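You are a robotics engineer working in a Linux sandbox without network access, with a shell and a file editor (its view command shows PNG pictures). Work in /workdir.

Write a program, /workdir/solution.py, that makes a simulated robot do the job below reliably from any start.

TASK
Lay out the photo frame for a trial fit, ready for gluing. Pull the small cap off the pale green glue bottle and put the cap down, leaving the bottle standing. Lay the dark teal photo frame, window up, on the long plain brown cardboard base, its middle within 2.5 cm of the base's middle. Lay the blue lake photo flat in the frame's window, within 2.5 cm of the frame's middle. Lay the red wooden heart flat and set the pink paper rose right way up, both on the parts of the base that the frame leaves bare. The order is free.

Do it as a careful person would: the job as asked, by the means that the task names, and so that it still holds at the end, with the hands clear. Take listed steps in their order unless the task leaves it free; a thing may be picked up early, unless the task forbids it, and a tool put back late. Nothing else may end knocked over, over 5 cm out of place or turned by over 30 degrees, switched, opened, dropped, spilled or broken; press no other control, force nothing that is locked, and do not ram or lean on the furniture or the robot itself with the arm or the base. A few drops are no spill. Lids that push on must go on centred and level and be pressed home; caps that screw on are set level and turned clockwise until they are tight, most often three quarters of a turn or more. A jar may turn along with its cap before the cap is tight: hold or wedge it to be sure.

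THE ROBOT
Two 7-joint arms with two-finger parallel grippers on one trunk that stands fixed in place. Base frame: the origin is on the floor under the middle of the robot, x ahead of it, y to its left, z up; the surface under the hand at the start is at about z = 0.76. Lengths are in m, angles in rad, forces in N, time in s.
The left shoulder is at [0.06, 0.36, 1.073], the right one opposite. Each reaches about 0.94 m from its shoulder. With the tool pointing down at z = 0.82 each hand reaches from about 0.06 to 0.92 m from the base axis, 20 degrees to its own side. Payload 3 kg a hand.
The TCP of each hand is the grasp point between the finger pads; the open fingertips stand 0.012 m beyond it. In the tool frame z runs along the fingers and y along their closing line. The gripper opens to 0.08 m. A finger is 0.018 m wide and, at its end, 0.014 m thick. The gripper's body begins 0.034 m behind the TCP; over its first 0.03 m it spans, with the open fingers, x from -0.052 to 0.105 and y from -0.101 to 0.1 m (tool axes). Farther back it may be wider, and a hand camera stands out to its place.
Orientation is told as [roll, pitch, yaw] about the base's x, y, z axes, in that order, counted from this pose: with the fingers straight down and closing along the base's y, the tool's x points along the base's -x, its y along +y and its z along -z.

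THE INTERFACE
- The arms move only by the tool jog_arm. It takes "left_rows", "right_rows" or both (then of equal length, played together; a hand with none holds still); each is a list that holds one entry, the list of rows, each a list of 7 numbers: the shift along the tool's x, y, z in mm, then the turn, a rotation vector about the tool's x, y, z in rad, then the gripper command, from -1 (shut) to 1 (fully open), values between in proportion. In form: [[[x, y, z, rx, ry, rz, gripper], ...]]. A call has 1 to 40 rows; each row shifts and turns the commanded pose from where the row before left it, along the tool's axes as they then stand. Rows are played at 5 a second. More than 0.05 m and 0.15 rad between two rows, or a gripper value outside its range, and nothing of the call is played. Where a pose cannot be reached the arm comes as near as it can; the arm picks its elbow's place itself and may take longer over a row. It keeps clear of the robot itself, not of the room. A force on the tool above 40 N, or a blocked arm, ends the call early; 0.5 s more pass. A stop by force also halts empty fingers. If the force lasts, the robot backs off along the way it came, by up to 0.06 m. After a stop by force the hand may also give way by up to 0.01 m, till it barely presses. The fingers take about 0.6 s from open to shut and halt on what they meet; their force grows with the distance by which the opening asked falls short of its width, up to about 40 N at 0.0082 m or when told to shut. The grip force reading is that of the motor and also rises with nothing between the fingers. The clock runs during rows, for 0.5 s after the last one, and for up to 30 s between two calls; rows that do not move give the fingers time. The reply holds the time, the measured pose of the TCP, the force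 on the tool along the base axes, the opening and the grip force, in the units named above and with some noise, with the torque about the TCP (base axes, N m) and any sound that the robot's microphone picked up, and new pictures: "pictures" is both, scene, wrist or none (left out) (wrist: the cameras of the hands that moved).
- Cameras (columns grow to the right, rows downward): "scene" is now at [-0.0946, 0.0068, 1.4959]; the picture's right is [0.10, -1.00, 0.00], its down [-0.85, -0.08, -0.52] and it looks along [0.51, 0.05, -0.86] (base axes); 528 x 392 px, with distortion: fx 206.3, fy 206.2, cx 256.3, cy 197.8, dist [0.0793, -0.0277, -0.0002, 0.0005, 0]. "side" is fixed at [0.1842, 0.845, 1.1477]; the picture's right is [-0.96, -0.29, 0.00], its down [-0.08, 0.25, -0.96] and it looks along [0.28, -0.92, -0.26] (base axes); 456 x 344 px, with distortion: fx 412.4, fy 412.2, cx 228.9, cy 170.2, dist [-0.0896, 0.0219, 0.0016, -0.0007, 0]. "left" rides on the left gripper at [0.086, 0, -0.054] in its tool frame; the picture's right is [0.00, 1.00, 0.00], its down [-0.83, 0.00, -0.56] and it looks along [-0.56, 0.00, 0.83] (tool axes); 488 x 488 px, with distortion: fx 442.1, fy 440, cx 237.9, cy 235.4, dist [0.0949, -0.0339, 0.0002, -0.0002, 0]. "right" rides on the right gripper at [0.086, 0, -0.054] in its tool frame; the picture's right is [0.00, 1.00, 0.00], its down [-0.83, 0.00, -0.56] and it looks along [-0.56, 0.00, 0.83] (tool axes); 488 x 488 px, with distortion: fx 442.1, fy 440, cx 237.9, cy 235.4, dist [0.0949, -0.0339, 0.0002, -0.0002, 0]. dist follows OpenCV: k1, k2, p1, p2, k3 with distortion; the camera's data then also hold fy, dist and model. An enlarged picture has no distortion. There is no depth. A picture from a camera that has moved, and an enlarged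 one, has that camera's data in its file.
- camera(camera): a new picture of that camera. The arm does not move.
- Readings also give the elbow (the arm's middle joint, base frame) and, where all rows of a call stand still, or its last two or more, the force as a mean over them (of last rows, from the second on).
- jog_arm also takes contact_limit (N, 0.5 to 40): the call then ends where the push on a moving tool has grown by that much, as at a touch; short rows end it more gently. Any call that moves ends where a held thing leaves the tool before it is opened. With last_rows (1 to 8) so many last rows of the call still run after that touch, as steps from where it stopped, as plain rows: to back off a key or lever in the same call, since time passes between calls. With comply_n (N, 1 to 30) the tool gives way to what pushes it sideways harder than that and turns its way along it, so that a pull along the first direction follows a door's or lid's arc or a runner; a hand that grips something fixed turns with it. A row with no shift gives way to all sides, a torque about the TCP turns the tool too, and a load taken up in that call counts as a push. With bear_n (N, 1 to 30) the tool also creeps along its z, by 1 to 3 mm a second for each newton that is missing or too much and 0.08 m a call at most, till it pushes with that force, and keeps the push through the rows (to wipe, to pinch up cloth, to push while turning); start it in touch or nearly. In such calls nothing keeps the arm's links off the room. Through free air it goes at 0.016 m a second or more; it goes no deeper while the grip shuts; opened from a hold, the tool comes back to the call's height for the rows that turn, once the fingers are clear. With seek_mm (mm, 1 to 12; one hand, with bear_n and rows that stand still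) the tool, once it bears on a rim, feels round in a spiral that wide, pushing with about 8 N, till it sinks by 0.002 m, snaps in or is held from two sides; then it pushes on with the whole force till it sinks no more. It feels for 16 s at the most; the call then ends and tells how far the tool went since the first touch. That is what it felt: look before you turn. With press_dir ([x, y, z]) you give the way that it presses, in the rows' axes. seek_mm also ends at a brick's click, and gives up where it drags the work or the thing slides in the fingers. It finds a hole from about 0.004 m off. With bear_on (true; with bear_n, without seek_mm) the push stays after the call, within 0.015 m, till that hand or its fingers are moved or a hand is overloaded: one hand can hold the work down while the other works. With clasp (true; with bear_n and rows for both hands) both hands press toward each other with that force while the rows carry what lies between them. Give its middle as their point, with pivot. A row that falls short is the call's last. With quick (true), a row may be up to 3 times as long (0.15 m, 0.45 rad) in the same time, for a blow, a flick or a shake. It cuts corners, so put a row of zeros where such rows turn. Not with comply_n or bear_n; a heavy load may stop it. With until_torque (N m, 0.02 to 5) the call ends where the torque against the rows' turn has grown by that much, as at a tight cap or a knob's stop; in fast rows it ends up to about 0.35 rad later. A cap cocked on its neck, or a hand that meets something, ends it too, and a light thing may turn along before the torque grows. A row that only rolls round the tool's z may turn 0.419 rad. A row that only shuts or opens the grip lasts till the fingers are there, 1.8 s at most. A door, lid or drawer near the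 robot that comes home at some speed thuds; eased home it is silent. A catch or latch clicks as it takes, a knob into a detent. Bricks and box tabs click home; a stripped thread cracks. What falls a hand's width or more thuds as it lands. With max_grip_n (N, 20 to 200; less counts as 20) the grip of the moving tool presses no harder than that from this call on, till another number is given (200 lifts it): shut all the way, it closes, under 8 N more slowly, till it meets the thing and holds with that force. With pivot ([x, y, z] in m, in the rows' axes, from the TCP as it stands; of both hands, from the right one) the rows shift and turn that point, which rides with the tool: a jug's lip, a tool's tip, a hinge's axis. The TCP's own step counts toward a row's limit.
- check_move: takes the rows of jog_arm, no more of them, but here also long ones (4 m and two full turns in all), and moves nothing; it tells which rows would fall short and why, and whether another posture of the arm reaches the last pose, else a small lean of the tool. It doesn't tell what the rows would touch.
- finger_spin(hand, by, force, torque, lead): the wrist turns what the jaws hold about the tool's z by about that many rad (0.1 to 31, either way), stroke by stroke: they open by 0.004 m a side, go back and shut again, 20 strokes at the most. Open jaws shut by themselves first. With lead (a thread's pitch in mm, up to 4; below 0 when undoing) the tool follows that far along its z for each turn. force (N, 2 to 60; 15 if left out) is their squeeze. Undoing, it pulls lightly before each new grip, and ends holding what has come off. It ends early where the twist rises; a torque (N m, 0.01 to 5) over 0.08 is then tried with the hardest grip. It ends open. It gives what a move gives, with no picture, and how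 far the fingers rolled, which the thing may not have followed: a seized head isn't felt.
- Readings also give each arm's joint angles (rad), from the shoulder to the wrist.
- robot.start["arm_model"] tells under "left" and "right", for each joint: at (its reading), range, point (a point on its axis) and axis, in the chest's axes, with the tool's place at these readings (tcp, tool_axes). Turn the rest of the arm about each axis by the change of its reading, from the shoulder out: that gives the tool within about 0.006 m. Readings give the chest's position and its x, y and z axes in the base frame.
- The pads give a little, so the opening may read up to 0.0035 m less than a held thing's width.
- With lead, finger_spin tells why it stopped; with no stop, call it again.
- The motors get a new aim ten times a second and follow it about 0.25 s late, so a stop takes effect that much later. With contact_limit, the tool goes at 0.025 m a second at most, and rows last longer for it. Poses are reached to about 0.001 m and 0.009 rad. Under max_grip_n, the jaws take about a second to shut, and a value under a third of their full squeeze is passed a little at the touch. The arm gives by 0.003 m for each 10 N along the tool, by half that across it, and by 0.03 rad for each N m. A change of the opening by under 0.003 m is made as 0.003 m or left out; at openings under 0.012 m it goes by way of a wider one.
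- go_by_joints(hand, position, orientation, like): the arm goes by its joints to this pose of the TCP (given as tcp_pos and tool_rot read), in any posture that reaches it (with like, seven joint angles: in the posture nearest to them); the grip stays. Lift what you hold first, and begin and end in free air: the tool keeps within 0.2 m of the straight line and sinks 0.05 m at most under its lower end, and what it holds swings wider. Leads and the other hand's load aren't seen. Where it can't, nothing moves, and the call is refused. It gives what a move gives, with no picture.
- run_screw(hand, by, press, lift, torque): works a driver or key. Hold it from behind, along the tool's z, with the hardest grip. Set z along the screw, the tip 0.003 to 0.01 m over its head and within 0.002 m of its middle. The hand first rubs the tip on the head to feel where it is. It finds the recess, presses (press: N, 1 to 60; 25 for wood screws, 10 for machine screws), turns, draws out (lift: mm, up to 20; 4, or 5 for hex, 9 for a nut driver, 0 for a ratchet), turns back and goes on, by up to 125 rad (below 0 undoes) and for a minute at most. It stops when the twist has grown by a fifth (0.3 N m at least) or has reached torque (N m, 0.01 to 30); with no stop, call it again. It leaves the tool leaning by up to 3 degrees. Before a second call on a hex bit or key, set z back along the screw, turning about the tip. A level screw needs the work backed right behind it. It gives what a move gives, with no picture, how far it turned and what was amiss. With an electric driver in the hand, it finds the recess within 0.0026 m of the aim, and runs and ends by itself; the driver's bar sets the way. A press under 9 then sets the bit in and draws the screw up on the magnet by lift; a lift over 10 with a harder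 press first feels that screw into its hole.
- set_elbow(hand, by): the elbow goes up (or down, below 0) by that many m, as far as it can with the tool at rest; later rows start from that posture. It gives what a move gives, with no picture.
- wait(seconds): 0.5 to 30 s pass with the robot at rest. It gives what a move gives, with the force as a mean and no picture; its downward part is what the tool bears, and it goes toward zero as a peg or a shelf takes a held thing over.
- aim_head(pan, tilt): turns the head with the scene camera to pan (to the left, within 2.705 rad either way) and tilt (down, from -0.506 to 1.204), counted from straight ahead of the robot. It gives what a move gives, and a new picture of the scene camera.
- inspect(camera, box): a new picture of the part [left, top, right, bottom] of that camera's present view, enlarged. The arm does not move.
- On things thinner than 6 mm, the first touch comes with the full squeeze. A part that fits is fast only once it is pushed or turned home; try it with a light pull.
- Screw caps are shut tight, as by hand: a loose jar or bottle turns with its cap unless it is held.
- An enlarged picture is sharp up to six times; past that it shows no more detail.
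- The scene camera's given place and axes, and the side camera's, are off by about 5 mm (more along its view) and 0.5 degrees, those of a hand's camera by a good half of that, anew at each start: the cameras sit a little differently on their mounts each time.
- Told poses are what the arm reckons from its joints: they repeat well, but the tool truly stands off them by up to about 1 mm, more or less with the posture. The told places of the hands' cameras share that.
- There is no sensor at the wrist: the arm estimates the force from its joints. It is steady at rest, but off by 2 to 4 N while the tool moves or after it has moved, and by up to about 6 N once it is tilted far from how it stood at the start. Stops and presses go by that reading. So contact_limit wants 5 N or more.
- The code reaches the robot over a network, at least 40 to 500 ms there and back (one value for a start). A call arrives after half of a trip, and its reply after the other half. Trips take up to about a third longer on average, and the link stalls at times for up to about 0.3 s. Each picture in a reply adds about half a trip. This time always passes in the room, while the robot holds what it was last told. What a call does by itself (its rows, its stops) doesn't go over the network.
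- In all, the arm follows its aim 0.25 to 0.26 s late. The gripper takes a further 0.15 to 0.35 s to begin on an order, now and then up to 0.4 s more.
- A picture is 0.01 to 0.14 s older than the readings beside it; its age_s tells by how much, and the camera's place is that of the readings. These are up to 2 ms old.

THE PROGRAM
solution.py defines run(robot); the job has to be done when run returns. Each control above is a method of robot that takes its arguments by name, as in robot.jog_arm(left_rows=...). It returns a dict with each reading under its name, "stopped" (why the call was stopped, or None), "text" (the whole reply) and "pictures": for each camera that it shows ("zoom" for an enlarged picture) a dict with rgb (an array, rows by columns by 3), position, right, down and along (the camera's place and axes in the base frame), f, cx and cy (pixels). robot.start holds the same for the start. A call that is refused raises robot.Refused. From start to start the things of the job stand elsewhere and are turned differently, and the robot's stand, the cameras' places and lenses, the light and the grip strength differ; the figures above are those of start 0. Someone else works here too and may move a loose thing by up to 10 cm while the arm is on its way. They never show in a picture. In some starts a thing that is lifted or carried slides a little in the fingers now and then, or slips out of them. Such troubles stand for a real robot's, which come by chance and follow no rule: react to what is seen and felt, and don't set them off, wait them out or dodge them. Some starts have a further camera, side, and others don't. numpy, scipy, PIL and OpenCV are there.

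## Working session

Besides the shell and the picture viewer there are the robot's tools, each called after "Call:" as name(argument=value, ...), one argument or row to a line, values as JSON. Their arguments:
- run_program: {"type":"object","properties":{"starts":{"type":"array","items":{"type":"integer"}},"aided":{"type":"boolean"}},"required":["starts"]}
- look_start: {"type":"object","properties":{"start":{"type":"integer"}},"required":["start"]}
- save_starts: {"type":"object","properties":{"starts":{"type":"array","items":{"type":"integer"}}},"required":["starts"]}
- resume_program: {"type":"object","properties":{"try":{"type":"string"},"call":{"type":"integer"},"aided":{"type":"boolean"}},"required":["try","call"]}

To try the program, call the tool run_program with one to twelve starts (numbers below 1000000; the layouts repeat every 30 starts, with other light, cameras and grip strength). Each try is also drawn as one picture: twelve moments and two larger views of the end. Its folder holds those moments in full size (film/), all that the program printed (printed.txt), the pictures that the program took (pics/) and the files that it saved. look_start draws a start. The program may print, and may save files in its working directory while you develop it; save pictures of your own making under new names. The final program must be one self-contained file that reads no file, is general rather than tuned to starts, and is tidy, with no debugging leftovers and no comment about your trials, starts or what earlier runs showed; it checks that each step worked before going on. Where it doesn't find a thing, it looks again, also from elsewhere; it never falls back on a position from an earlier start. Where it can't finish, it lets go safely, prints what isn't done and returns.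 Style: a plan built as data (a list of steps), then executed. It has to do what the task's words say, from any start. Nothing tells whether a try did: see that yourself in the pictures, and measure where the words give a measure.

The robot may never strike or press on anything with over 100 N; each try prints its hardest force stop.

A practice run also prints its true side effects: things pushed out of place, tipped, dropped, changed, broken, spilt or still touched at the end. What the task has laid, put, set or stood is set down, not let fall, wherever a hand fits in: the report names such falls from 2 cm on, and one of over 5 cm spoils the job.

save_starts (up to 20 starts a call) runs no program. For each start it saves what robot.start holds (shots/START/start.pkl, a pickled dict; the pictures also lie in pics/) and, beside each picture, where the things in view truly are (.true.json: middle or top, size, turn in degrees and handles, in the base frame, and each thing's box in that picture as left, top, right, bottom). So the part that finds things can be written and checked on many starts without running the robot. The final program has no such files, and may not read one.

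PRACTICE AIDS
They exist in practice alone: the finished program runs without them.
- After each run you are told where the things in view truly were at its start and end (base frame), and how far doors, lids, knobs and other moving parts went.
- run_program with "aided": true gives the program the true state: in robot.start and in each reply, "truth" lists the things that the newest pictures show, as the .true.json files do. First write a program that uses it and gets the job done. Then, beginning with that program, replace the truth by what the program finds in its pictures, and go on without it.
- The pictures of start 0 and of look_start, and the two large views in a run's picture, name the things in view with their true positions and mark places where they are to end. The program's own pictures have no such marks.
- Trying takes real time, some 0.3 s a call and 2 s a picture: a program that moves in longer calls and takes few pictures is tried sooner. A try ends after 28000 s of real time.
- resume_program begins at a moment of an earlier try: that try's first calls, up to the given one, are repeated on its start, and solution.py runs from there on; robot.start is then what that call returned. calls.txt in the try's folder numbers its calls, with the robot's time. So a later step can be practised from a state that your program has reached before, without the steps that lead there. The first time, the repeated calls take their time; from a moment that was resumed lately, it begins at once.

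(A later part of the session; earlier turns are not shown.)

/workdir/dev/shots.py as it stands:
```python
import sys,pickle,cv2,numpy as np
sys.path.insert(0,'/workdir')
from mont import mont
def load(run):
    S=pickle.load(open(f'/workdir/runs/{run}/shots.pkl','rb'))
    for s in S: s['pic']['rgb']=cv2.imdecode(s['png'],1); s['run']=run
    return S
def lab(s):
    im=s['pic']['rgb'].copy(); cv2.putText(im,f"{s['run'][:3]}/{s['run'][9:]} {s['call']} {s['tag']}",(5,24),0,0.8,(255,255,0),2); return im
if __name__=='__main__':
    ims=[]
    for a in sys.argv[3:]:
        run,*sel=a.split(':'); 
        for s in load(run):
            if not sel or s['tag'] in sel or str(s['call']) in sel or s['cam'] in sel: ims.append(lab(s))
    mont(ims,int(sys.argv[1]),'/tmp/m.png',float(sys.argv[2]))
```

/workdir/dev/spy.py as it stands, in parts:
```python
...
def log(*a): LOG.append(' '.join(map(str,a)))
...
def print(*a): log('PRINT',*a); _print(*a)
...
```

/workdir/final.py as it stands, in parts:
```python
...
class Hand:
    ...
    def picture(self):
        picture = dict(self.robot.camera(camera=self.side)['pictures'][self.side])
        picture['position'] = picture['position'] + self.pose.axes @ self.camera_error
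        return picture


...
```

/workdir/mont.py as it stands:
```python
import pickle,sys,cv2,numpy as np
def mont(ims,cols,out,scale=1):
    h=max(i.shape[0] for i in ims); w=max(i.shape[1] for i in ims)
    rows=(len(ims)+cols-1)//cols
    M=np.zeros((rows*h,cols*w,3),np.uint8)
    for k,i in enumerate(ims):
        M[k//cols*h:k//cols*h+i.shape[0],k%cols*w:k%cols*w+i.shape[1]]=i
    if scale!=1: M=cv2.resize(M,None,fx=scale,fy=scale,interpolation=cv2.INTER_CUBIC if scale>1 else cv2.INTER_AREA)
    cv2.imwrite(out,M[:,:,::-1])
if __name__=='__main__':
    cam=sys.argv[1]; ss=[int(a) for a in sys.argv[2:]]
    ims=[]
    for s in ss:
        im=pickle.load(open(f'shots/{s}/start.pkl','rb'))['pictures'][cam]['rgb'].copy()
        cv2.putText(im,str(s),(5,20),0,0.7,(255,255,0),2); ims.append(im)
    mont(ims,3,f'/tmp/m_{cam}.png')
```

```bash
cd /workdir; grep '^W' runs/021_start5/log.txt | cut -c1-170; echo; grep '^W' runs/021_start10/log.txt | cut -c1-170; cd dev; python3 shots.py 8 0.45 021_start5:grip:lift:go:down
```

```text
W 16 grip t 23.1 hand [0.684 0.162 0.829] rel [ 3.  1. -5.] tilt fwd 0 side 0 foot [0.76, 0.888] F [0.1, -0.3, 1.2] 0.0377
W 18 lift t 24.3 hand [0.684 0.162 0.842] rel [ 3. -0. -5.] tilt fwd 0 side 0 foot [0.773, 0.901] F [-0.5, -1.3, 0.1] 0.0377
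W 20 go t 26.1 hand [0.654 0.185 0.842] rel [ 3.  0. -5.] tilt fwd 1 side -1 foot [0.773, 0.901] F [0.4, -2.0, 0.4] 0.0377
W 22 go t 27.6 hand [0.623 0.208 0.843] rel [ 3. -0. -6.] tilt fwd 0 side 0 foot [0.773, 0.902] F [0.3, -1.5, 1.1] 0.0377
W 24 go t 29.2 hand [0.593 0.231 0.842] rel [ 3. -0. -5.] tilt fwd 0 side 0 foot [0.773, 0.901] F [0.2, -1.3, 0.8] 0.0377
W 26 go t 30.8 hand [0.561 0.254 0.842] rel [ 3. -0. -5.] tilt fwd 0 side 0 foot [0.773, 0.901] F [0.3, -1.1, 1.3] 0.0377
W 28 go t 32.4 hand [0.531 0.277 0.842] rel [ 4.  0. -5.] tilt fwd 0 side 0 foot [0.773, 0.901] F [-0.3, -1.0, 0.5] 0.0377
W 30 go t 34.0 hand [0.5   0.3   0.842] rel [ 4. -0. -5.] tilt fwd 0 side 0 foot [0.773, 0.901] F [0.8, -1.9, 0.6] 0.0377
W 32 down t 37.0 hand [0.5   0.3   0.829] rel [ 3.  0. -5.] tilt fwd 0 side 0 foot [0.76, 0.888] F [0.3, -1.7, 3.4] 0.0377
W 34 loose t 38.8 hand [0.5   0.3   0.829] rel [ 4.  0. -5.] tilt fwd 0 side 0 foot [0.76, 0.888] F [0.2, -1.5, 2.9] 0.0497
W 37 grip t 41.7 hand [0.501 0.296 0.829] rel [ 1.  0. -5.] tilt fwd 0 side 0 foot [0.76, 0.888] F [0.1, -1.1, 3.3] 0.0377
W 39 lift t 42.9 hand [0.501 0.296 0.842] rel [ 0.  0. -5.] tilt fwd -1 side 0 foot [0.773, 0.901] F [0.0, -1.9, 0.6] 0.0377
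W 41 go t 44.5 hand [0.531 0.274 0.842] rel [-0.  0. -5.] tilt fwd -1 side 0 foot [0.773, 0.901] F [0.0, -1.9, 1.0] 0.0377
W 43 go t 46.1 hand [0.563 0.252 0.842] rel [-0.  0. -5.] tilt fwd 0 side -1 foot [0.773, 0.901] F [0.2, -1.7, 0.8] 0.0377
W 45 go t 47.7 hand [0.592 0.229 0.842] rel [ 0. -0. -5.] tilt fwd -1 side 0 foot [0.773, 0.901] F [-0.9, -1.8, 0.6] 0.0377
W 47 go t 49.2 hand [0.624 0.206 0.842] rel [ 0. -0. -5.] tilt fwd -1 side 0 foot [0.773, 0.902] F [0.5, -1.9, 2.0] 0.0377
W 49 go t 50.8 hand [0.654 0.185 0.842] rel [-0. -0. -5.] tilt fwd 0 side 0 foot [0.773, 0.901] F [-0.9, -0.6, 0.2] 0.0377
W 51 go t 52.4 hand [0.685 0.162 0.842] rel [-0.  0. -6.] tilt fwd 0 side 0 foot [0.772, 0.901] F [-0.1, -0.6, 1.2] 0.0377
W 53 down t 55.4 hand [0.685 0.163 0.83 ] rel [-0. -0. -5.] tilt fwd 0 side 0 foot [0.761, 0.889] F [-0.6, -1.1, 2.5] 0.0377
W 55 loose t 56.8 hand [0.685 0.163 0.83 ] rel [ 0. -1. -6.] tilt fwd 0 side 0 foot [0.76, 0.888] F [-0.7, -1.2, 3.5] 0.0497
W 69 grip t 75.2 hand [0.683 0.164 0.829] rel [ 3. -0. -5.] tilt fwd 0 side 0 foot [0.76, 0.888] F [-0.4, -1.7, 2.1] 0.0378
W 71 lift t 76.4 hand [0.684 0.165 0.843] rel [ 2. -0. -6.] tilt fwd 1 side 0 foot [0.773, 0.902] F [-0.1, -1.4, -0.2] 0.0378
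W 73 go t 78.0 hand [0.653 0.186 0.841] rel [ 3.  0. -5.] tilt fwd 0 side 0 foot [0.772, 0.901] F [-0.1, -2.4, 0.5] 0.0378
W 75 go t 79.7 hand [0.622 0.209 0.842] rel [  1.   0. -18.] tilt fwd 0 side -1 foot [0.76, 0.889] F [-0.1, -1.0, 1.8] 0.0382
W 77 go t 81.2 hand [0.592 0.232 0.842] rel [  1.   0. -18.] tilt fwd 1 side -1 foot [0.76, 0.889] F [-0.2, -2.4, 1.4] 0.0376
W 79 go t 82.8 hand [0.562 0.256 0.842] rel [  2.  -0. -18.] tilt fwd 0 side 0 foot [0.76, 0.889] F [0.2, -2.2, 2.0] 0.0376
W 81 go t 84.4 hand [0.531 0.277 0.842] rel [  2.  -0. -18.] tilt fwd 0 side 0 foot [0.76, 0.889] F [0.4, -2.3, 1.9] 0.0376
W 83 go t 86.0 hand [0.5   0.3   0.842] rel [  1.   1. -18.] tilt fwd 0 side -1 foot [0.76, 0.888] F [0.5, -2.0, 2.0] 0.0376
W 88 down t 90.8 hand [0.501 0.3   0.842] rel [  1.   0. -18.] tilt fwd 0 side -1 foot [0.761, 0.889] F [-0.7, -1.5, 0.4] 0.0376
W 90 loose t 92.2 hand [0.501 0.3   0.843] rel [  1.   1. -19.] tilt fwd 0 side 0 foot [0.76, 0.888] F [-0.8, -1.5, 1.4] 0.0496
W 93 grip t 95.6 hand [0.502 0.299 0.829] rel [ 0.  0. -5.] tilt fwd 0 side 0 foot [0.76, 0.888] F [-0.2, -1.7, 1.9] 0.0377
W 95 lift t 96.8 hand [0.502 0.299 0.842] rel [ 0. -0. -5.] tilt fwd 0 side 0 foot [0.773, 0.902] F [0.9, -2.1, 0.2] 0.0377
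W 97 go t 98.4 hand [0.532 0.276 0.842] rel [-0.  0. -5.] tilt fwd 0 side -1 foot [0.773, 0.901] F [-0.5, -1.6, 0.4] 0.0377
W 99 go t 100.0 hand [0.563 0.254 0.842] rel [ 0. -0. -5.] tilt fwd 1 side 0 foot [0.773, 0.901] F [-1.1, -1.8, 0.7] 0.0377
W 101 go t 101.5 hand [0.594 0.23  0.842] rel [-0. -0. -5.] tilt fwd 1 side 0 foot [0.773, 0.902] F [-0.9, -2.8, 1.4] 0.0377
W 103 go t 103.1 hand [0.625 0.208 0.842] rel [-0. -0. -4.] tilt fwd 0 side 1 foot [0.774, 0.902] F [-0.5, -1.1, 0.4] 0.0377
W 105 go t 104.7 hand [0.653 0.184 0.842] rel [ 0. -1. -5.] tilt fwd 1 side 1 foot [0.773, 0.902] F [0.1, -2.2, 0.8] 0.0377
W 107 go t 106.3 hand [0.686 0.162 0.843] rel [-0. -1. -5.] tilt fwd 1 side 1 foot [0.774, 0.902] F [-1.9, -1.1, 1.0] 0.0377
W 109 down t 109.5 hand [0.686 0.162 0.829] rel [-1. -0. -5.] tilt fwd 1 side 0 foot [0.76, 0.889] F [-0.5, -0.7, 0.5] 0.0377
W 111 loose t 111.1 hand [0.686 0.162 0.829] rel [-1. -0. -5.] tilt fwd 0 side 0 foot [0.76, 0.888] F [-0.5, -0.8, 1.4] 0.0497

W 16 grip t 22.5 hand [0.753 0.105 0.829] rel [-3. -0. -5.] tilt fwd 0 side 1 foot [0.76, 0.889] F [-3.4, 1.1, -2.8] 0.038
W 18 lift t 23.7 hand [0.753 0.106 0.841] rel [-2. -0. -5.] tilt fwd 0 side 1 foot [0.772, 0.901] F [-3.9, 0.8, -3.8] 0.038
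W 20 go t 25.3 hand [0.717 0.129 0.843] rel [-2. -0. -5.] tilt fwd 0 side 1 foot [0.773, 0.902] F [-1.7, 1.6, -3.9] 0.038
W 22 go t 26.9 hand [0.68  0.153 0.841] rel [-3.  0. -5.] tilt fwd 0 side 1 foot [0.772, 0.901] F [-2.7, 0.3, -3.0] 0.038
W 24 go t 28.5 hand [0.644 0.178 0.843] rel [-3. -0. -5.] tilt fwd 0 side 1 foot [0.773, 0.902] F [-2.0, -0.2, -3.7] 0.038
W 26 go t 30.2 hand [0.606 0.203 0.842] rel [-2.  0. -5.] tilt fwd -1 side 0 foot [0.772, 0.901] F [-1.8, -0.4, -3.0] 0.038
W 28 go t 31.8 hand [0.57  0.236 0.842] rel [-2.  0. -5.] tilt fwd 0 side 1 foot [0.773, 0.902] F [-1.9, -1.0, -2.7] 0.038
W 30 go t 33.4 hand [0.536 0.268 0.842] rel [-2. -0. -5.] tilt fwd -1 side 1 foot [0.773, 0.902] F [-1.2, -1.7, -3.1] 0.038
W 32 go t 35.0 hand [0.501 0.299 0.842] rel [-3. -0. -4.] tilt fwd 0 side 1 foot [0.773, 0.902] F [-1.0, -1.6, -2.8] 0.038
W 34 down t 38.3 hand [0.5   0.3   0.829] rel [-2. -0. -5.] tilt fwd 0 side 2 foot [0.76, 0.889] F [-0.4, -0.7, -2.6] 0.038
W 36 loose t 39.9 hand [0.5   0.3   0.829] rel [-2. -1. -5.] tilt fwd 0 side 0 foot [0.76, 0.888] F [-0.5, -0.6, -2.0] 0.0498
W 39 grip t 43.3 hand [0.499 0.302 0.829] rel [ 0.  0. -5.] tilt fwd 0 side 0 foot [0.76, 0.888] F [-0.7, -0.5, -2.1] 0.0376
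W 41 lift t 44.5 hand [0.498 0.302 0.842] rel [ 0.  0. -5.] tilt fwd 0 side 1 foot [0.772, 0.901] F [-1.3, -1.2, -3.4] 0.0376
W 43 go t 46.1 hand [0.531 0.272 0.842] rel [ 0.  0. -5.] tilt fwd 0 side 1 foot [0.773, 0.901] F [-1.9, 0.2, -1.9] 0.0376
W 45 go t 47.8 hand [0.562 0.244 0.842] rel [ 1. -1. -5.] tilt fwd 0 side 1 foot [0.773, 0.901] F [-2.6, 0.6, -2.8] 0.0376
W 47 go t 49.4 hand [0.594 0.214 0.842] rel [ 0. -0. -5.] tilt fwd 0 side 1 foot [0.773, 0.901] F [-1.6, 0.5, -3.9] 0.0376
W 49 go t 51.0 hand [0.626 0.184 0.842] rel [ 1.  0. -5.] tilt fwd 0 side 1 foot [0.772, 0.901] F [-2.2, -0.5, -3.1] 0.0376
W 51 go t 52.8 hand [0.668 0.158 0.842] rel [ 0. -0. -5.] tilt fwd 0 side 1 foot [0.773, 0.901] F [-2.8, 0.8, -3.7] 0.0376
W 53 go t 54.6 hand [0.711 0.131 0.842] rel [-0. -0. -5.] tilt fwd 1 side 1 foot [0.773, 0.901] F [-2.7, 1.3, -3.9] 0.0376
W 55 go t 56.5 hand [0.753 0.106 0.843] rel [ 0. -0. -5.] tilt fwd 1 side 1 foot [0.773, 0.902] F [-4.0, 0.6, -2.4] 0.0376
W 57 down t 59.7 hand [0.753 0.105 0.829] rel [ 1.  0. -5.] tilt fwd 0 side 0 foot [0.76, 0.889] F [-2.9, 0.8, -2.1] 0.0376
W 59 loose t 61.3 hand [0.754 0.105 0.83 ] rel [-0. -1. -6.] tilt fwd 0 side 0 foot [0.76, 0.888] F [-2.9, 0.8, -1.2] 0.0498
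W 73 grip t 79.8 hand [0.755 0.105 0.829] rel [-2. -0. -5.] tilt fwd 1 side 1 foot [0.76, 0.888] F [-3.5, 1.5, -3.1] 0.0376
W 75 lift t 81.0 hand [0.755 0.104 0.842] rel [-1. -0. -6.] tilt fwd 1 side 1 foot [0.773, 0.902] F [-3.5, 0.1, -4.4] 0.0376
W 77 go t 82.8 hand [0.713 0.131 0.842] rel [-2.  1. -5.] tilt fwd 1 side 1 foot [0.772, 0.901] F [-2.8, 0.2, -2.5] 0.0376
W 79 go t 84.8 hand [0.67  0.157 0.842] rel [-1.  0. -6.] tilt fwd 0 side 1 foot [0.772, 0.901] F [-1.7, 0.5, -3.5] 0.0376
W 81 go t 86.6 hand [0.628 0.183 0.842] rel [-1.  0. -6.] tilt fwd 0 side 0 foot [0.772, 0.901] F [-3.4, -1.0, -2.6] 0.0376
W 83 go t 88.2 hand [0.596 0.212 0.842] rel [-2. -1. -5.] tilt fwd 1 side 1 foot [0.773, 0.901] F [-2.0, -0.8, -3.0] 0.0376
W 85 go t 89.8 hand [0.563 0.242 0.842] rel [-1. -0. -6.] tilt fwd 1 side 1 foot [0.773, 0.901] F [-1.7, -1.1, -2.7] 0.0376
W 87 go t 91.4 hand [0.532 0.27  0.842] rel [-1. -0. -6.] tilt fwd 0 side 1 foot [0.772, 0.901] F [-1.7, -0.8, -3.2] 0.0376
W 89 go t 93.0 hand [0.5   0.3   0.842] rel [ -2.   0. -10.] tilt fwd 1 side 0 foot [0.768, 0.896] F [-0.5, -1.5, -1.7] 0.0376
W 94 down t 100.0 hand [0.5   0.3   0.834] rel [-1. -0. -9.] tilt fwd 0 side 1 foot [0.761, 0.889] F [-1.4, -0.6, -1.0] 0.0376
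W 96 loose t 101.6 hand [0.5   0.3   0.834] rel [ -2.  -0. -10.] tilt fwd 0 side 0 foot [0.76, 0.888] F [-1.5, -0.6, 0.1] 0.0498
W 99 grip t 104.9 hand [0.501 0.302 0.829] rel [ 0. -1. -5.] tilt fwd 0 side 1 foot [0.76, 0.888] F [-0.4, -0.5, -0.8] 0.0376
W 101 lift t 106.1 hand [0.5   0.302 0.842] rel [ 0. -0. -5.] tilt fwd 0 side 1 foot [0.773, 0.901] F [-0.3, -1.2, -2.4] 0.0376
W 103 go t 107.7 hand [0.532 0.272 0.841] rel [ 1.  0. -4.] tilt fwd 0 side 0 foot [0.773, 0.901] F [-2.6, -0.9, -2.0] 0.0376
W 105 go t 109.3 hand [0.564 0.244 0.842] rel [ 0. -0. -5.] tilt fwd 0 side 0 foot [0.773, 0.902] F [-2.2, -1.0, -2.2] 0.0376
W 107 go t 110.9 hand [0.596 0.214 0.843] rel [ 1.  0. -5.] tilt fwd 0 side -1 foot [0.774, 0.902] F [-0.7, 0.2, -2.7] 0.0376
W 109 go t 112.6 hand [0.626 0.183 0.842] rel [ 0. -1. -5.] tilt fwd 0 side 1 foot [0.773, 0.901] F [-3.0, 0.2, -3.8] 0.0376
W 111 go t 114.4 hand [0.669 0.158 0.842] rel [ 1. -0. -4.] tilt fwd 0 side 0 foot [0.773, 0.902] F [-3.3, 0.4, -2.8] 0.0376
W 113 go t 116.2 hand [0.712 0.131 0.842] rel [ 1. -0. -4.] tilt fwd 0 side 0 foot [0.774, 0.902] F [-3.7, -0.2, -4.6] 0.0376
W 115 go t 118.0 hand [0.752 0.105 0.842] rel [ 1.  0. -5.] tilt fwd 0 side 0 foot [0.774, 0.902] F [-4.0, -0.4, -2.4] 0.0376
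W 117 down t 121.2 hand [0.754 0.106 0.829] rel [ 1.  0. -4.] tilt fwd 0 side 0 foot [0.761, 0.889] F [-2.8, -0.4, -3.2] 0.0376
W 119 loose t 122.9 hand [0.754 0.106 0.83 ] rel [ 1. -0. -6.] tilt fwd 0 side 0 foot [0.76, 0.888] F [-2.8, -0.4, -2.2] 0.0498
```

View /tmp/m.png

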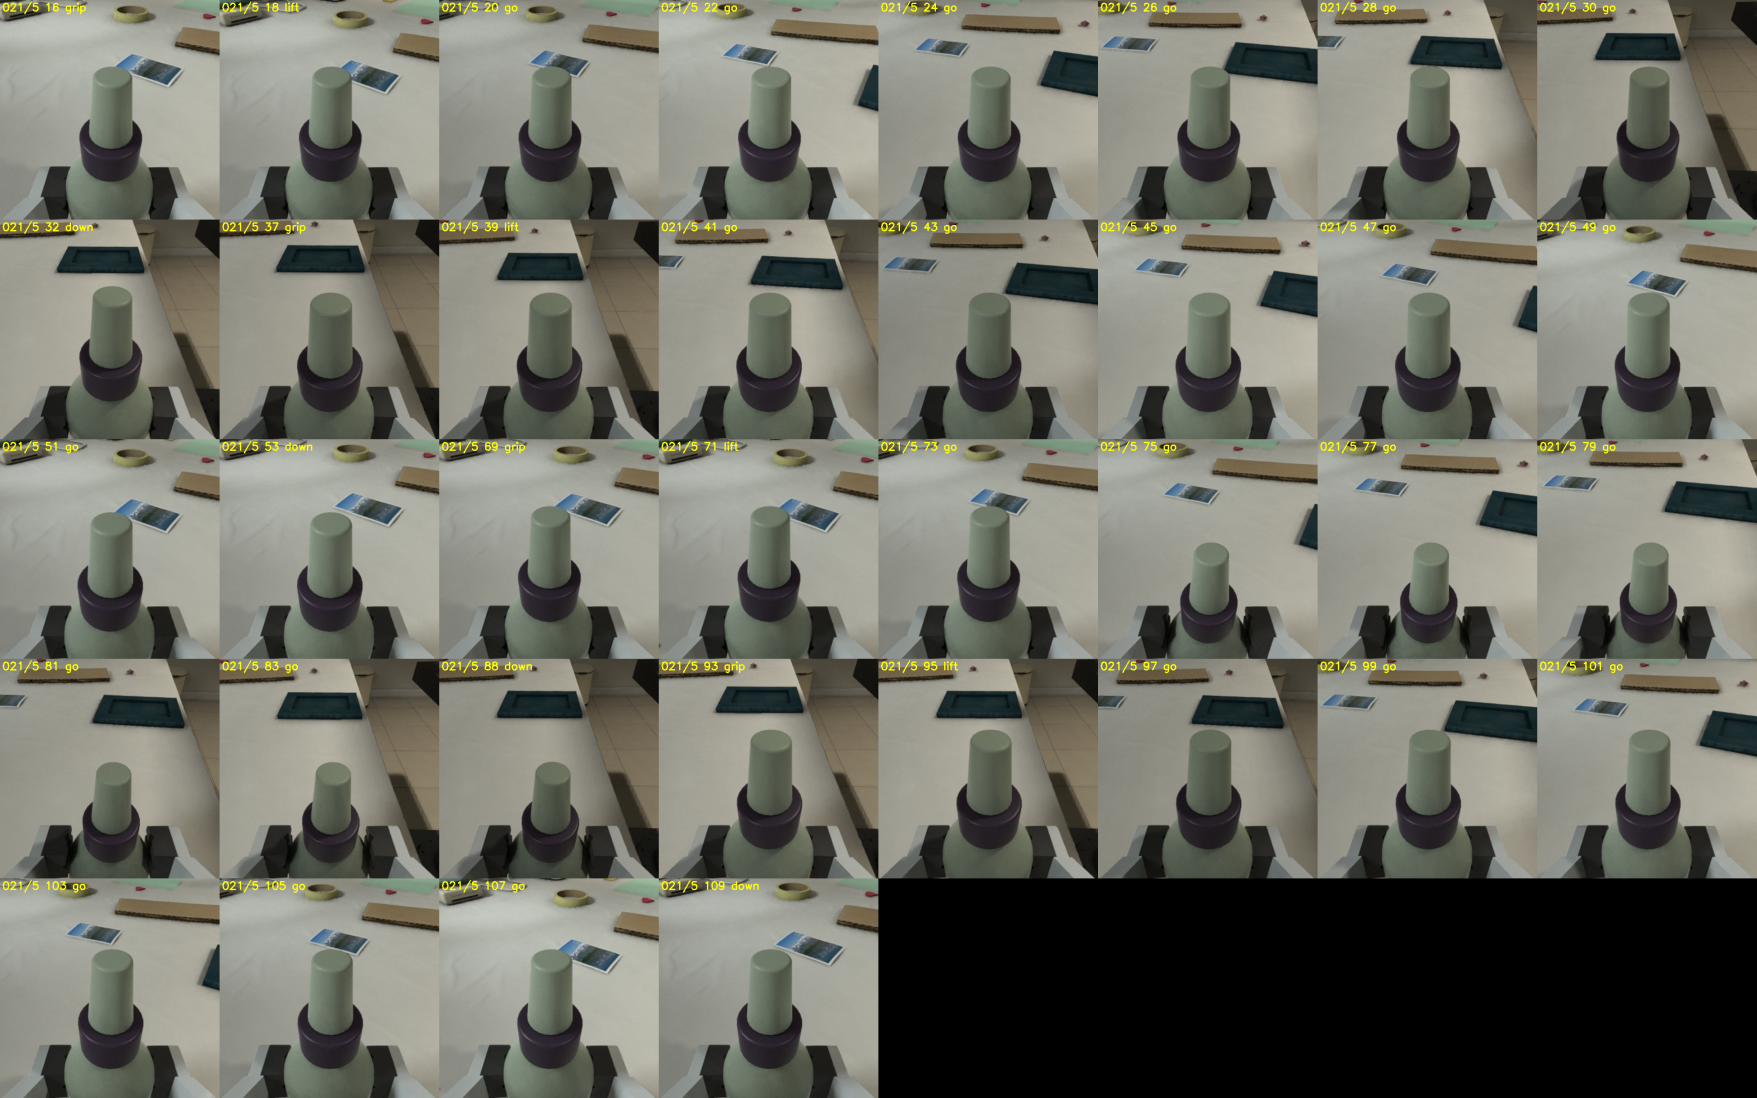

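```bash
cd /workdir/dev; cat > /tmp/t.py <<'E'
import sys; sys.path.insert(0,'/workdir/dev')
from shots import *
def collar_row(picture):
    first, middle = int(picture['cy'] + 0.15 * picture['f']), int(picture['cx'])
    purple = np.log(picture['rgb'][first:, middle - 25:middle + 25].mean(1) + 8) @ [1, -2, 1]
    f=purple[:-8] - purple[8:]
    return first + np.argmax(f), round(f.max(),2)
for r in ('021_start5','021_start10'):
    print(' '.join(f"{s['call']}{s['tag'][:2]}:{collar_row(s['pic'])[0]}/{collar_row(s['pic'])[1]}" for s in load(r) if s['tag'] in('grip','lift','go','down')))
E
python3 /tmp/t.py; cat mock.py; cat mk2.sh; grep -n "bottle" ../runs/020_start5/log.txt | head -40
```

```text
16gr:396/0.33 18li:396/0.35 20go:396/0.35 22go:396/0.35 24go:396/0.37 26go:396/0.36 28go:397/0.36 30go:397/0.34 32do:396/0.31 37gr:419/0.31 39li:420/0.31 41go:419/0.33 43go:419/0.33 45go:419/0.34 47go:419/0.33 49go:420/0.34 51go:420/0.32 53do:419/0.32 69gr:398/0.36 71li:397/0.36 73go:398/0.38 75go:445/0.24 77go:446/0.23 79go:445/0.23 81go:445/0.22 83go:446/0.21 88do:444/0.22 93gr:416/0.31 95li:416/0.31 97go:415/0.35 99go:415/0.35 101go:416/0.35 103go:415/0.35 105go:416/0.35 107go:415/0.33 109do:415/0.33
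16gr:412/0.3 18li:411/0.32 20go:411/0.3 22go:411/0.3 24go:412/0.3 26go:410/0.3 28go:411/0.29 30go:411/0.28 32go:411/0.28 34do:411/0.28 39gr:394/0.3 41li:394/0.31 43go:392/0.33 45go:393/0.33 47go:394/0.34 49go:394/0.34 51go:394/0.34 53go:393/0.33 55go:394/0.35 57do:394/0.34 73gr:404/0.34 75li:404/0.35 77go:404/0.35 79go:404/0.35 81go:402/0.35 83go:404/0.34 85go:403/0.34 87go:403/0.33 89go:419/0.3 94do:419/0.3 99gr:392/0.33 101li:391/0.34 103go:391/0.36 105go:391/0.37 107go:391/0.38 109go:391/0.38 111go:391/0.38 113go:391/0.38 115go:391/0.38 117do:391/0.36
"""Kinematic stand-in for the robot: only for checking routes offline."""
import sys,time,io,contextlib,importlib.util,numpy as np
sys.path.insert(0,'/workdir/dev'); import lay
spec=importlib.util.spec_from_file_location('S',sys.argv[1]); S=importlib.util.module_from_spec(spec); spec.loader.exec_module(S)
from scipy.spatial.transform import Rotation as Rot
DEG=S.DEG
class Mock:
    Refused=RuntimeError
    def __init__(m,s,jit=0):
        st=lay.start(s%30); th=lay.things(s%30); rng=np.random.default_rng(s)
        m.T={k:S.Thing(S.at_height(th[n]['centre'],0.76),(th[n].get('yaw',-83)+90)*DEG) for k,n in S.NAMES.items() if k!='cap'}
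        m.edge=m.T['photo'].at[0]-0.38
        if s>=30:
            k=['base','heart','rose','frame','bottle'][(s//30-1)%5]
            for _ in range(200):
                t=S.Thing(m.T[k].at+rng.uniform(0.04,0.1)*S.flat(rng.uniform(0,7)),m.T[k].yaw+rng.uniform(-.5,.5))
                P=S.to_world(t,S.lattice(np.linspace(-.5,.5,7),np.linspace(-.5,.5,5),[0])*S.SIZE[k])*[1,1,0]
                if P[:,0].min()>m.edge+0.01 and all(S.box_gap(S.box_of(o,m.T[o]),P).min()>0.015 for o in m.T if o!=k) and t.at[0]<0.92: m.T[k]=t; break
        m.arm={h:S.Arm(st['arm_model'][h],np.array(st['chest position'])) for h in('left','right')}
        m.q={h:np.array(st[h+'_joint angles']) for h in m.arm}; m.op={h:0.08 for h in m.arm}; m.held={h:None for h in m.arm}
        m.t=0; m.calls=0; m.pic=st['pictures']; m.swings=0; m.minlim=9; m.npic=0
        m.start={**st,**m.rep()}
    def pose(m,h):
        a,R=m.arm[h].forward(m.q[h][None])[:2]; return S.Pose(a[0],R[0])
    def rep(m,stop=None):
        r={'t':round(m.t,1),'stopped':stop}
        for h in m.arm:
            p=m.pose(h); r[h+'_tcp_pos']=np.round(p.at,4).tolist(); r[h+'_tool_rot']=Rot.from_matrix(p.axes@S.TOOL_AT_REST).as_euler('xyz').tolist()
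            r[h+'_joint angles']=m.q[h].tolist(); r[h+'_opening']=m.op[h]; r[h+'_contact_force']=[0,0,0]; r[h+'_grip_force']=20
        S.true_thing=lambda n: m.T.get(n)
        return r
    def support(m,p,skip=None):
        z=0.76
        for k in('base','frame'):
            if k!=skip and S.box_gap(S.box_of(k,m.T[k]),p*[1,1,0])<0: z=max(z,m.T[k].at[2]+(0.01 if k=='base' else 0.004))
        return z
    def jog_arm(m,**a):
        h='left' if 'left_rows' in a else 'right'; rows=a[h+'_rows'][0]; p=m.pose(h); m.calls+=1; m.t+=0.8; stop=None
        assert len(rows)<=40
        for r in rows:
            assert np.linalg.norm(r[:3])<=50 and np.linalg.norm(r[3:6])<=0.15
            old=p; p=S.Pose(p.at+p.axes@r[:3]/1000,p.axes@S.turned(r[3:6])); m.t+=max(0.2,np.linalg.norm(r[:3])/25 if 'contact_limit' in a else 0)
            q=m.q[h][None]
            for _ in range(4): q,_m=m.arm[h].follow(q,S.Pose(p.at[None],p.axes[None]))
            m.q[h]=q[0]; m.minlim=min(m.minlim,np.minimum(q-m.arm[h].low,m.arm[h].high-q).min())
            k=m.held[h] or ('photo' if 'bear_n' in a else None)
            if k:
                d=p.axes@old.axes.T; m.T[k]=S.Thing(p.at+d@(m.T[k].at-old.at),m.T[k].yaw+Rot.from_matrix(d).as_rotvec()[2])
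            w=(r[6]+1)*0.04
            if w<1e-6 and not m.held[h]:
                k=min(m.T,key=lambda k:np.linalg.norm(m.T[k].at+[0,0,0.06*(k=='bottle')]-p.at)-{'frame':.04,'photo':.04,'base':-1}.get(k,0))
                if k=='bottle' and h=='right': k='cap'; m.T[k]=S.Thing(m.T['bottle'].at+[0,0,.109],0)
                m.held[h]=k; m.op[h]={'cap':.0126,'bottle':.038,'heart':.027,'rose':.024,'frame':.0187,'photo':.0017}[k]; m.t+=2
            elif w>1e-6:
                k=m.held[h]; m.op[h]=w; m.held[h]=None
                if k=='photo': m.T[k]=S.Thing(m.T['frame'].at+[0,0,.004],m.T['frame'].yaw)
                elif k: m.T[k]=m.T[k]._replace(at=S.at_height(m.T[k].at,m.support(m.T[k].at,k)))
            if 'contact_limit' in a:
                k=m.held[h]; low=m.T[k].at if k else min(S.fingertips(p,m.op[h]),key=lambda v:v[2])
                if low[2]<m.support(m.T[k].at if k else p.at,k)-0.0001 and p.at[0]>m.edge: stop='force'; break
        return m.rep(stop)
    def go_by_joints(m,hand,position,orientation,like):
        m.t+=1.5+np.abs(m.q[hand]-like).max(); m.q[hand]=np.array(like); m.calls+=1; m.swings+=1; return m.rep()
    def camera(m,camera): m.calls+=1; m.npic+=1; return {**m.rep(),'pictures':m.pic}
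    def aim_head(m,**a): return m.camera('scene')
    def inspect(m,**a): return m.camera('scene')
class FakeView:
    eye=np.array([0,0,1.]); score=1
    def balance(s,e): return s
    def table_edge(s,*a): return M.edge+0.002
    def sample(s,l,p,o): return np.ones(np.shape(p)[:-1])
S.hand_view=lambda p: FakeView()
def f_see(self,view,name):
    t=M.T[name]; old=self.things.get(name)
    if old and name not in S.PATCH: t=t._replace(yaw=old.yaw+S.wrap(t.yaw-old.yaw,np.pi))
    self.things[name]=t; self.presumed.discard(name); return True
def f_survey(self,ruled_out=()):
    self.park(self.right); self.bottle_held or self.park(self.left)
    if self.chart is None: self.edge=M.edge
    self.chart=FakeView()
    for n in S.THINGS: self.things.setdefault(n,M.T[n])
S._see=f_see; S.Bench.survey=f_survey; S.PLAN[0]=S.PLAN[0]._replace(action=f_survey)
S.lies_within=lambda v,r,p: S.apart(r.at,p.at)<0.012; S.refine=lambda v,n,t: t; S.nozzle_shows=lambda v,b: 'cap' in M.T
S.window_outline=lambda v,f: S.Outline(f,np.ones(4),1.0)
class Quiet(S.Spy):
    def __getattr__(s,k):
        def call(**a):
            rep=getattr(s.r,k)(**a)
            if k in('jog_arm','go_by_joints'):
                h=a.get('hand') or ('left' if 'left_rows' in a else 'right'); print(' ',k,h,rep['t'],rep[h+'_tcp_pos'],np.round(rep[h+'_joint angles'],2),rep['stopped'] or '')
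            return rep
        return call
S.Spy=Quiet; S.log=print; S.print=print
import os; os.chdir('/tmp')
for s in eval(sys.argv[2]):
    M=m=Mock(s); t0=time.time(); f=io.StringIO()
    with contextlib.redirect_stdout(f): S.run(m)
    out=f.getvalue(); step=''; bad=[]
    for l in out.splitlines():
        if l.startswith('STEP'): step=l
        if l.startswith(('Trying','Not done','Traceback','PRESS')): bad.append(l)
    if len(sys.argv)>3: print(out)
    print(s,f'sim {m.t:.0f}s calls {m.calls} pics {m.npic} swings {m.swings} lim {m.minlim:.2f} cpu {time.time()-t0:.0f}s',bad or '',flush=True)
cd /workdir/dev; (OMP_NUM_THREADS=1 python3 mock.py ${3:-../solution.py} "range($1,$2,2)" > /tmp/a.txt &  OMP_NUM_THREADS=1 python3 mock.py ${3:-../solution.py} "range($1+1,$2,2)" > /tmp/b.txt; wait); sort -n /tmp/a.txt /tmp/b.txt > /tmp/c.txt
grep '\[' /tmp/c.txt | cut -c1-260; awk '{s+=$3; c+=$5; w+=$9; n++; if($11<0.02)l++} END{print n,"runs: sim",s/n,"calls",c/n,"swings",w/n,"at limit",l}' /tmp/c.txt
9: survey bottle 0.75 [0.6679 0.161  0.76  ] 0.0 err [-19.1   1.    0. ] -0.0
21:STEP hold the bottle 14
23: see 16 bottle 0.80 [0.6851 0.1624 0.76  ] 0.0 err [-1.9  2.4  0. ] -0.0 
25: see 18 bottle 0.71 [0.6851 0.1626 0.76  ] 0.0 err [-1.9  2.6  0. ] -0.0 
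27: see 20 bottle 0.81 [0.6859 0.161  0.76  ] 0.0 err [-1.1  1.   0. ] -0.0 
39: see 31 bottle 0.72 [0.5038 0.2872 0.76  ] 0.0 err [-1.2 -0.8  0. ] 0.0 
41: see 33 bottle 0.72 [0.5068 0.287  0.76  ] 0.0 err [-0.2 -1.   0. ] 0.0 
44: see 36 bottle 0.71 [0.506  0.2871 0.76  ] 0.0 err [ 0.  -0.9  0. ] 0.0 
180:STEP stand the bottle back in its place 146
188: see 154 bottle 0.19 NONE 
189:PRINT Trying to stand the bottle back in its place: the bottle does not show where it was stood.
192: survey bottle 0.35 NONE
194: see 163 bottle 0.00 NONE 
196: see 165 bottle 0.00 NONE 
198: see 167 bottle 0.00 NONE 
200: see 169 bottle 0.03 NONE 
202: see 171 bottle 0.00 NONE 
204: see 173 bottle 0.47 [0.6918 0.1209 0.76  ] 0.0 err [-30.2 -13.1   9. ] 0.0 
206: see 175 bottle 0.00 NONE 
208: survey bottle 0.39 [0.6678 0.0986 0.76  ] 0.0 err [-54.2 -35.4   9. ] 0.0
210: see 183 bottle 0.13 NONE 
212: survey bottle 0.43 [0.6676 0.0986 0.76  ] 0.0 err [-54.4 -35.4   9. ] 0.0
214: see 191 bottle 0.00 NONE 
216: survey bottle 0.00 NONE
218: see 199 bottle 0.21 NONE 
220: see 201 bottle 0.00 NONE 
223: see 204 bottle 0.00 NONE 
225: see 206 bottle 0.00 NONE 
227: see 208 bottle 0.00 NONE 
229: see 210 bottle 0.00 NONE 
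230:PRINT Trying to stand the bottle back in its place: the bottle was not found.
232: survey bottle 0.34 NONE
234: see 218 bottle 0.00 NONE 
237: see 221 bottle 0.00 NONE 
239: see 223 bottle 0.00 NONE 
241: see 225 bottle 0.00 NONE 
243: see 227 bottle 0.00 NONE 
245: see 229 bottle 0.00 NONE 
246:PRINT Trying to stand the bottle back in its place: the bottle was not found.
248: survey bottle 0.48 [0.6676 0.0987 0.76  ] 0.0 err [-54.4 -35.3   9. ] 0.0
```

```bash
cd /workdir; sed -n 21,48p runs/020_start5/log.txt | cut -c1-200; sed -n 178,190p runs/020_start5/log.txt | cut -c1-200; echo; grep -n "base\|PRINT" runs/020_start1/log.txt | cut -c1-160 | head -50
```

```text
STEP hold the bottle 14
  15 t=26.8 jog l n=18 p=[0.5978, 0.255, 0.9565] F=[-0.3, -0.3, 2.1] op=0.08 
 see 16 bottle 0.80 [0.6851 0.1624 0.76  ] 0.0 err [-1.9  2.4  0. ] -0.0 
  17 t=29.6 jog l n=9 p=[0.6323, 0.2206, 0.8375] F=[-0.2, -1.8, 2.1] op=0.08 
 see 18 bottle 0.71 [0.6851 0.1626 0.76  ] 0.0 err [-1.9  2.6  0. ] -0.0 
  19 t=31.1 jog l n=3 p=[0.6576, 0.1921, 0.8331] F=[-1.4, -0.1, 2.1] op=0.08 
 see 20 bottle 0.81 [0.6859 0.161  0.76  ] 0.0 err [-1.1  1.   0. ] -0.0 
  21 t=34.2 jog l n=11 p=[0.6853, 0.1619, 0.8282] F=[-0.7, -0.5, 1.5] op=0.08 
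  22 t=37.0 jog l n=4 p=[0.6852, 0.162, 0.8283] F=[-0.5, -0.5, 1.7] op=0.0378 
  23 t=42.2 jog l n=22 p=[0.5046, 0.2998, 0.8427] F=[2.5, -3.4, 5.6] op=0.0374 
  24 t=43.6 jog l n=12 p=[0.5041, 0.3003, 0.8426] F=[-0.2, -2.0, 3.1] op=0.0374 stopped in row 4 (left hand): the force on the tool changed by as much as was asked; the commanded pose now lies on the 
  25 t=44.4 jog l n=1 p=[0.5045, 0.3002, 0.8455] F=[1.1, -1.6, 1.5] op=0.0374 
  26 t=46.0 jog l n=14 p=[0.5044, 0.2997, 0.8423] F=[-0.2, -0.9, 2.8] op=0.0374 stopped in row 5 (left hand): the force on the tool changed by as much as was asked; the commanded pose now lies on the 
  27 t=47.0 jog l n=1 p=[0.5047, 0.2999, 0.8435] F=[0.3, -0.8, 1.4] op=0.0374 
STEP pull the cap off and put it down 27
  28 t=48.6 jog r n=2 p=[0.5156, -0.109, 0.97] F=[0.5, 1.3, -0.1] op=0.0351 
  29 t=54.8 go_ r n=0 p=[0.5044, 0.2658, 0.9703] F=[0.1, 0.1, 0.0] op=0.0351 
  30 t=55.9 jog r n=2 p=[0.5055, 0.2645, 0.9352] F=[1.0, -0.4, 0.3] op=0.0351 
 see 31 bottle 0.72 [0.5038 0.2872 0.76  ] 0.0 err [-1.2 -0.8  0. ] 0.0 
  32 t=57.4 jog l n=2 p=[0.5049, 0.2998, 0.8432] F=[-0.6, -0.7, 2.2] op=0.0554 
 see 33 bottle 0.72 [0.5068 0.287  0.76  ] 0.0 err [-0.2 -1.   0. ] 0.0 
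  34 t=59.1 jog l n=4 p=[0.5065, 0.2872, 0.829] F=[-0.1, -1.2, 2.2] op=0.0554 
  35 t=61.3 jog l n=4 p=[0.5061, 0.2871, 0.8288] F=[-0.3, -2.0, 1.5] op=0.0377 
 see 36 bottle 0.71 [0.506  0.2871 0.76  ] 0.0 err [ 0.  -0.9  0. ] 0.0 
  37 t=62.8 jog r n=3 p=[0.5054, 0.2704, 0.9101] F=[-0.1, 1.0, -0.5] op=0.0351 
  38 t=65.4 jog r n=10 p=[0.5064, 0.287, 0.8867] F=[1.0, 0.0, -0.5] op=0.0351 
  39 t=67.8 jog r n=4 p=[0.5065, 0.287, 0.8868] F=[1.2, 0.0, -0.5] op=0.0125 
  40 t=70.4 jog r n=10 p=[0.5065, 0.2874, 0.9135] F=[-0.4, 1.3, -1.5] op=0.0125 
STEP take the right hand clear 145
  146 t=281.1 jog r n=8 p=[0.4202, -0.4505, 1.1499] F=[0.2, 1.2, -1.9] op=0.0793 
STEP stand the bottle back in its place 146
  147 t=286.2 jog l n=22 p=[0.6849, 0.1616, 0.8418] F=[-1.0, -0.9, 2.3] op=0.0381 
  148 t=287.7 jog l n=11 p=[0.6857, 0.1618, 0.8417] F=[-0.3, -1.0, 2.1] op=0.0381 stopped in row 5 (left hand): the force on the tool changed by as much as was asked; the commanded pose now lies on th
  149 t=288.7 jog l n=2 p=[0.6854, 0.1619, 0.8447] F=[-0.6, -1.8, 0.4] op=0.0381 
  150 t=290.6 jog l n=13 p=[0.6857, 0.1617, 0.8418] F=[-0.2, -1.6, 1.1] op=0.0381 stopped in row 6 (left hand): the force on the tool changed by as much as was asked; the commanded pose now lies on th
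  151 t=291.4 jog l n=1 p=[0.6848, 0.1626, 0.8416] F=[0.2, -2.3, 1.2] op=0.0381 
  152 t=293.0 jog l n=2 p=[0.6852, 0.1628, 0.842] F=[-0.4, -1.5, 1.5] op=0.0798 
  153 t=295.0 jog l n=7 p=[0.6309, 0.2206, 0.8503] F=[0.1, -1.8, 1.4] op=0.0798 
 see 154 bottle 0.19 NONE 
PRINT Trying to stand the bottle back in its place: the bottle does not show where it was stood.
  155 t=298.5 jog l n=13 p=[0.5903, 0.2649, 0.9699] F=[0.2, -2.8, 0.5] op=0.0798 

5: survey base 0.92 [ 0.5031 -0.3095  0.76  ] 84.4 err [ -0.9 -13.5   0. ] 2.4
49: see 40 base 0.91 [ 0.5033 -0.2984  0.76  ] 82.1 err [-0.7 -2.4  0. ] 0.1 
64: see 54 base 0.88 [ 0.5031 -0.2985  0.76  ] 82.0 err [-0.9 -2.5  0. ] 0.0 
66:STEP lay the frame on the base 54
68: see 56 base 0.88 [ 0.5014 -0.2985  0.76  ] 82.0 err [-2.6 -2.5  0. ] 0.0 
76:PRINT Trying to lay the frame on the base: the frame is not in the fingers (opening 0.0000 m).
81: see 66 base 0.88 [ 0.5034 -0.2984  0.76  ] 82.0 err [-0.6 -2.4  0. ] 0.0 
93:PRINT Trying to lay the frame on the base: the right hand did not get there: stopped in row 16 (right hand): the held thing left the tool; the commanded pose
99: see 79 base 0.71 [ 0.5034 -0.2985  0.76  ] 82.0 err [-0.6 -2.5  0. ] -0.0 
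116: see 93 base 0.68 [ 0.5008 -0.298   0.76  ] 82.1 err [-3.2 -2.   0. ] 0.1 
149:PRINT Trying to lay the photo in the window: the right hand did not get there: the held thing left the tool.
180:PRINT Trying to lay the photo in the window: the photo was not found.
202:PRINT Trying to lay the photo in the window: the photo was not found.
224:PRINT Trying to lay the photo in the window: the photo was not found.
245:PRINT Trying to lay the photo in the window: the photo was not found.
266:PRINT Trying to lay the photo in the window: the photo was not found.
267:STEP lay the heart on the base 220
277:PRINT Trying to lay the heart on the base: the right hand did not get there: stopped in row 5 (right hand): the held thing left the tool; the commanded pose
283: see 234 base 0.40 NONE 
287: see 236 base 0.38 NONE 
291: survey base 0.48 [0.7008 0.399  0.76  ] 84.4 err [196.8 695.    0. ] 2.4
295: see 246 base 0.60 [0.7072 0.4144 0.76  ] 86.1 err [203.2 710.4   0. ] 4.1 
297: see 248 base 0.59 [0.7063 0.4148 0.76  ] 86.4 err [202.3 710.8   0. ] 4.4 
299:PRINT Trying to lay the heart on the base: no clear way for the right arm.
302: see 252 base 0.58 [0.7062 0.4148 0.76  ] 86.3 err [202.2 710.8   0. ] 4.3 
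304:PRINT Trying to lay the heart on the base: no clear way for the right arm.
306: see 255 base 0.58 [0.7064 0.415  0.76  ] 86.3 err [202.4 711.    0. ] 4.3 
308:PRINT Trying to lay the heart on the base: no clear way for the right arm.
311: see 259 base 0.58 [0.7063 0.4148 0.76  ] 86.3 err [202.3 710.8   0. ] 4.3 
313:PRINT Trying to lay the heart on the base: no clear way for the right arm.
316: see 263 base 0.58 [0.7063 0.4152 0.76  ] 86.3 err [202.3 711.2   0. ] 4.3 
318:PRINT Trying to lay the heart on the base: no clear way for the right arm.
319:STEP set the rose on the base 264
321: see 266 base 0.58 [0.7062 0.4149 0.76  ] 86.4 err [202.2 710.9   0. ] 4.4 
323:PRINT Trying to set the rose on the base: no clear way for the right arm.
326: see 270 base 0.58 [0.7061 0.4151 0.76  ] 86.3 err [202.1 711.1   0. ] 4.3 
328:PRINT Trying to set the rose on the base: no clear way for the right arm.
330: see 273 base 0.58 [0.7063 0.4147 0.76  ] 86.3 err [202.3 710.7   0. ] 4.3 
332:PRINT Trying to set the rose on the base: no clear way for the right arm.
335: see 277 base 0.58 [0.7053 0.4013 0.76  ] 85.7 err [201.3 697.3   0. ] 3.7 
337:PRINT Trying to set the rose on the base: no clear way for the right arm.
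340: see 281 base 0.58 [0.705  0.4038 0.76  ] 85.8 err [201.  699.8   0. ] 3.8 
342:PRINT Trying to set the rose on the base: no clear way for the right arm.
345: see 285 base 0.58 [0.7054 0.4013 0.76  ] 85.7 err [201.4 697.3   0. ] 3.7 
347:PRINT Trying to set the rose on the base: no clear way for the right arm.
349:STEP lay the frame on the base 287
351: see 289 base 0.58 [0.706  0.4153 0.76  ] 86.2 err [202.  711.3   0. ] 4.2 
353:PRINT Trying to lay the frame on the base: no clear way for the right arm.
356: see 293 base 0.59 [0.7051 0.4016 0.76  ] 85.7 err [201.1 697.6   0. ] 3.7 
358:PRINT Trying to lay the frame on the base: no clear way for the right arm.
```

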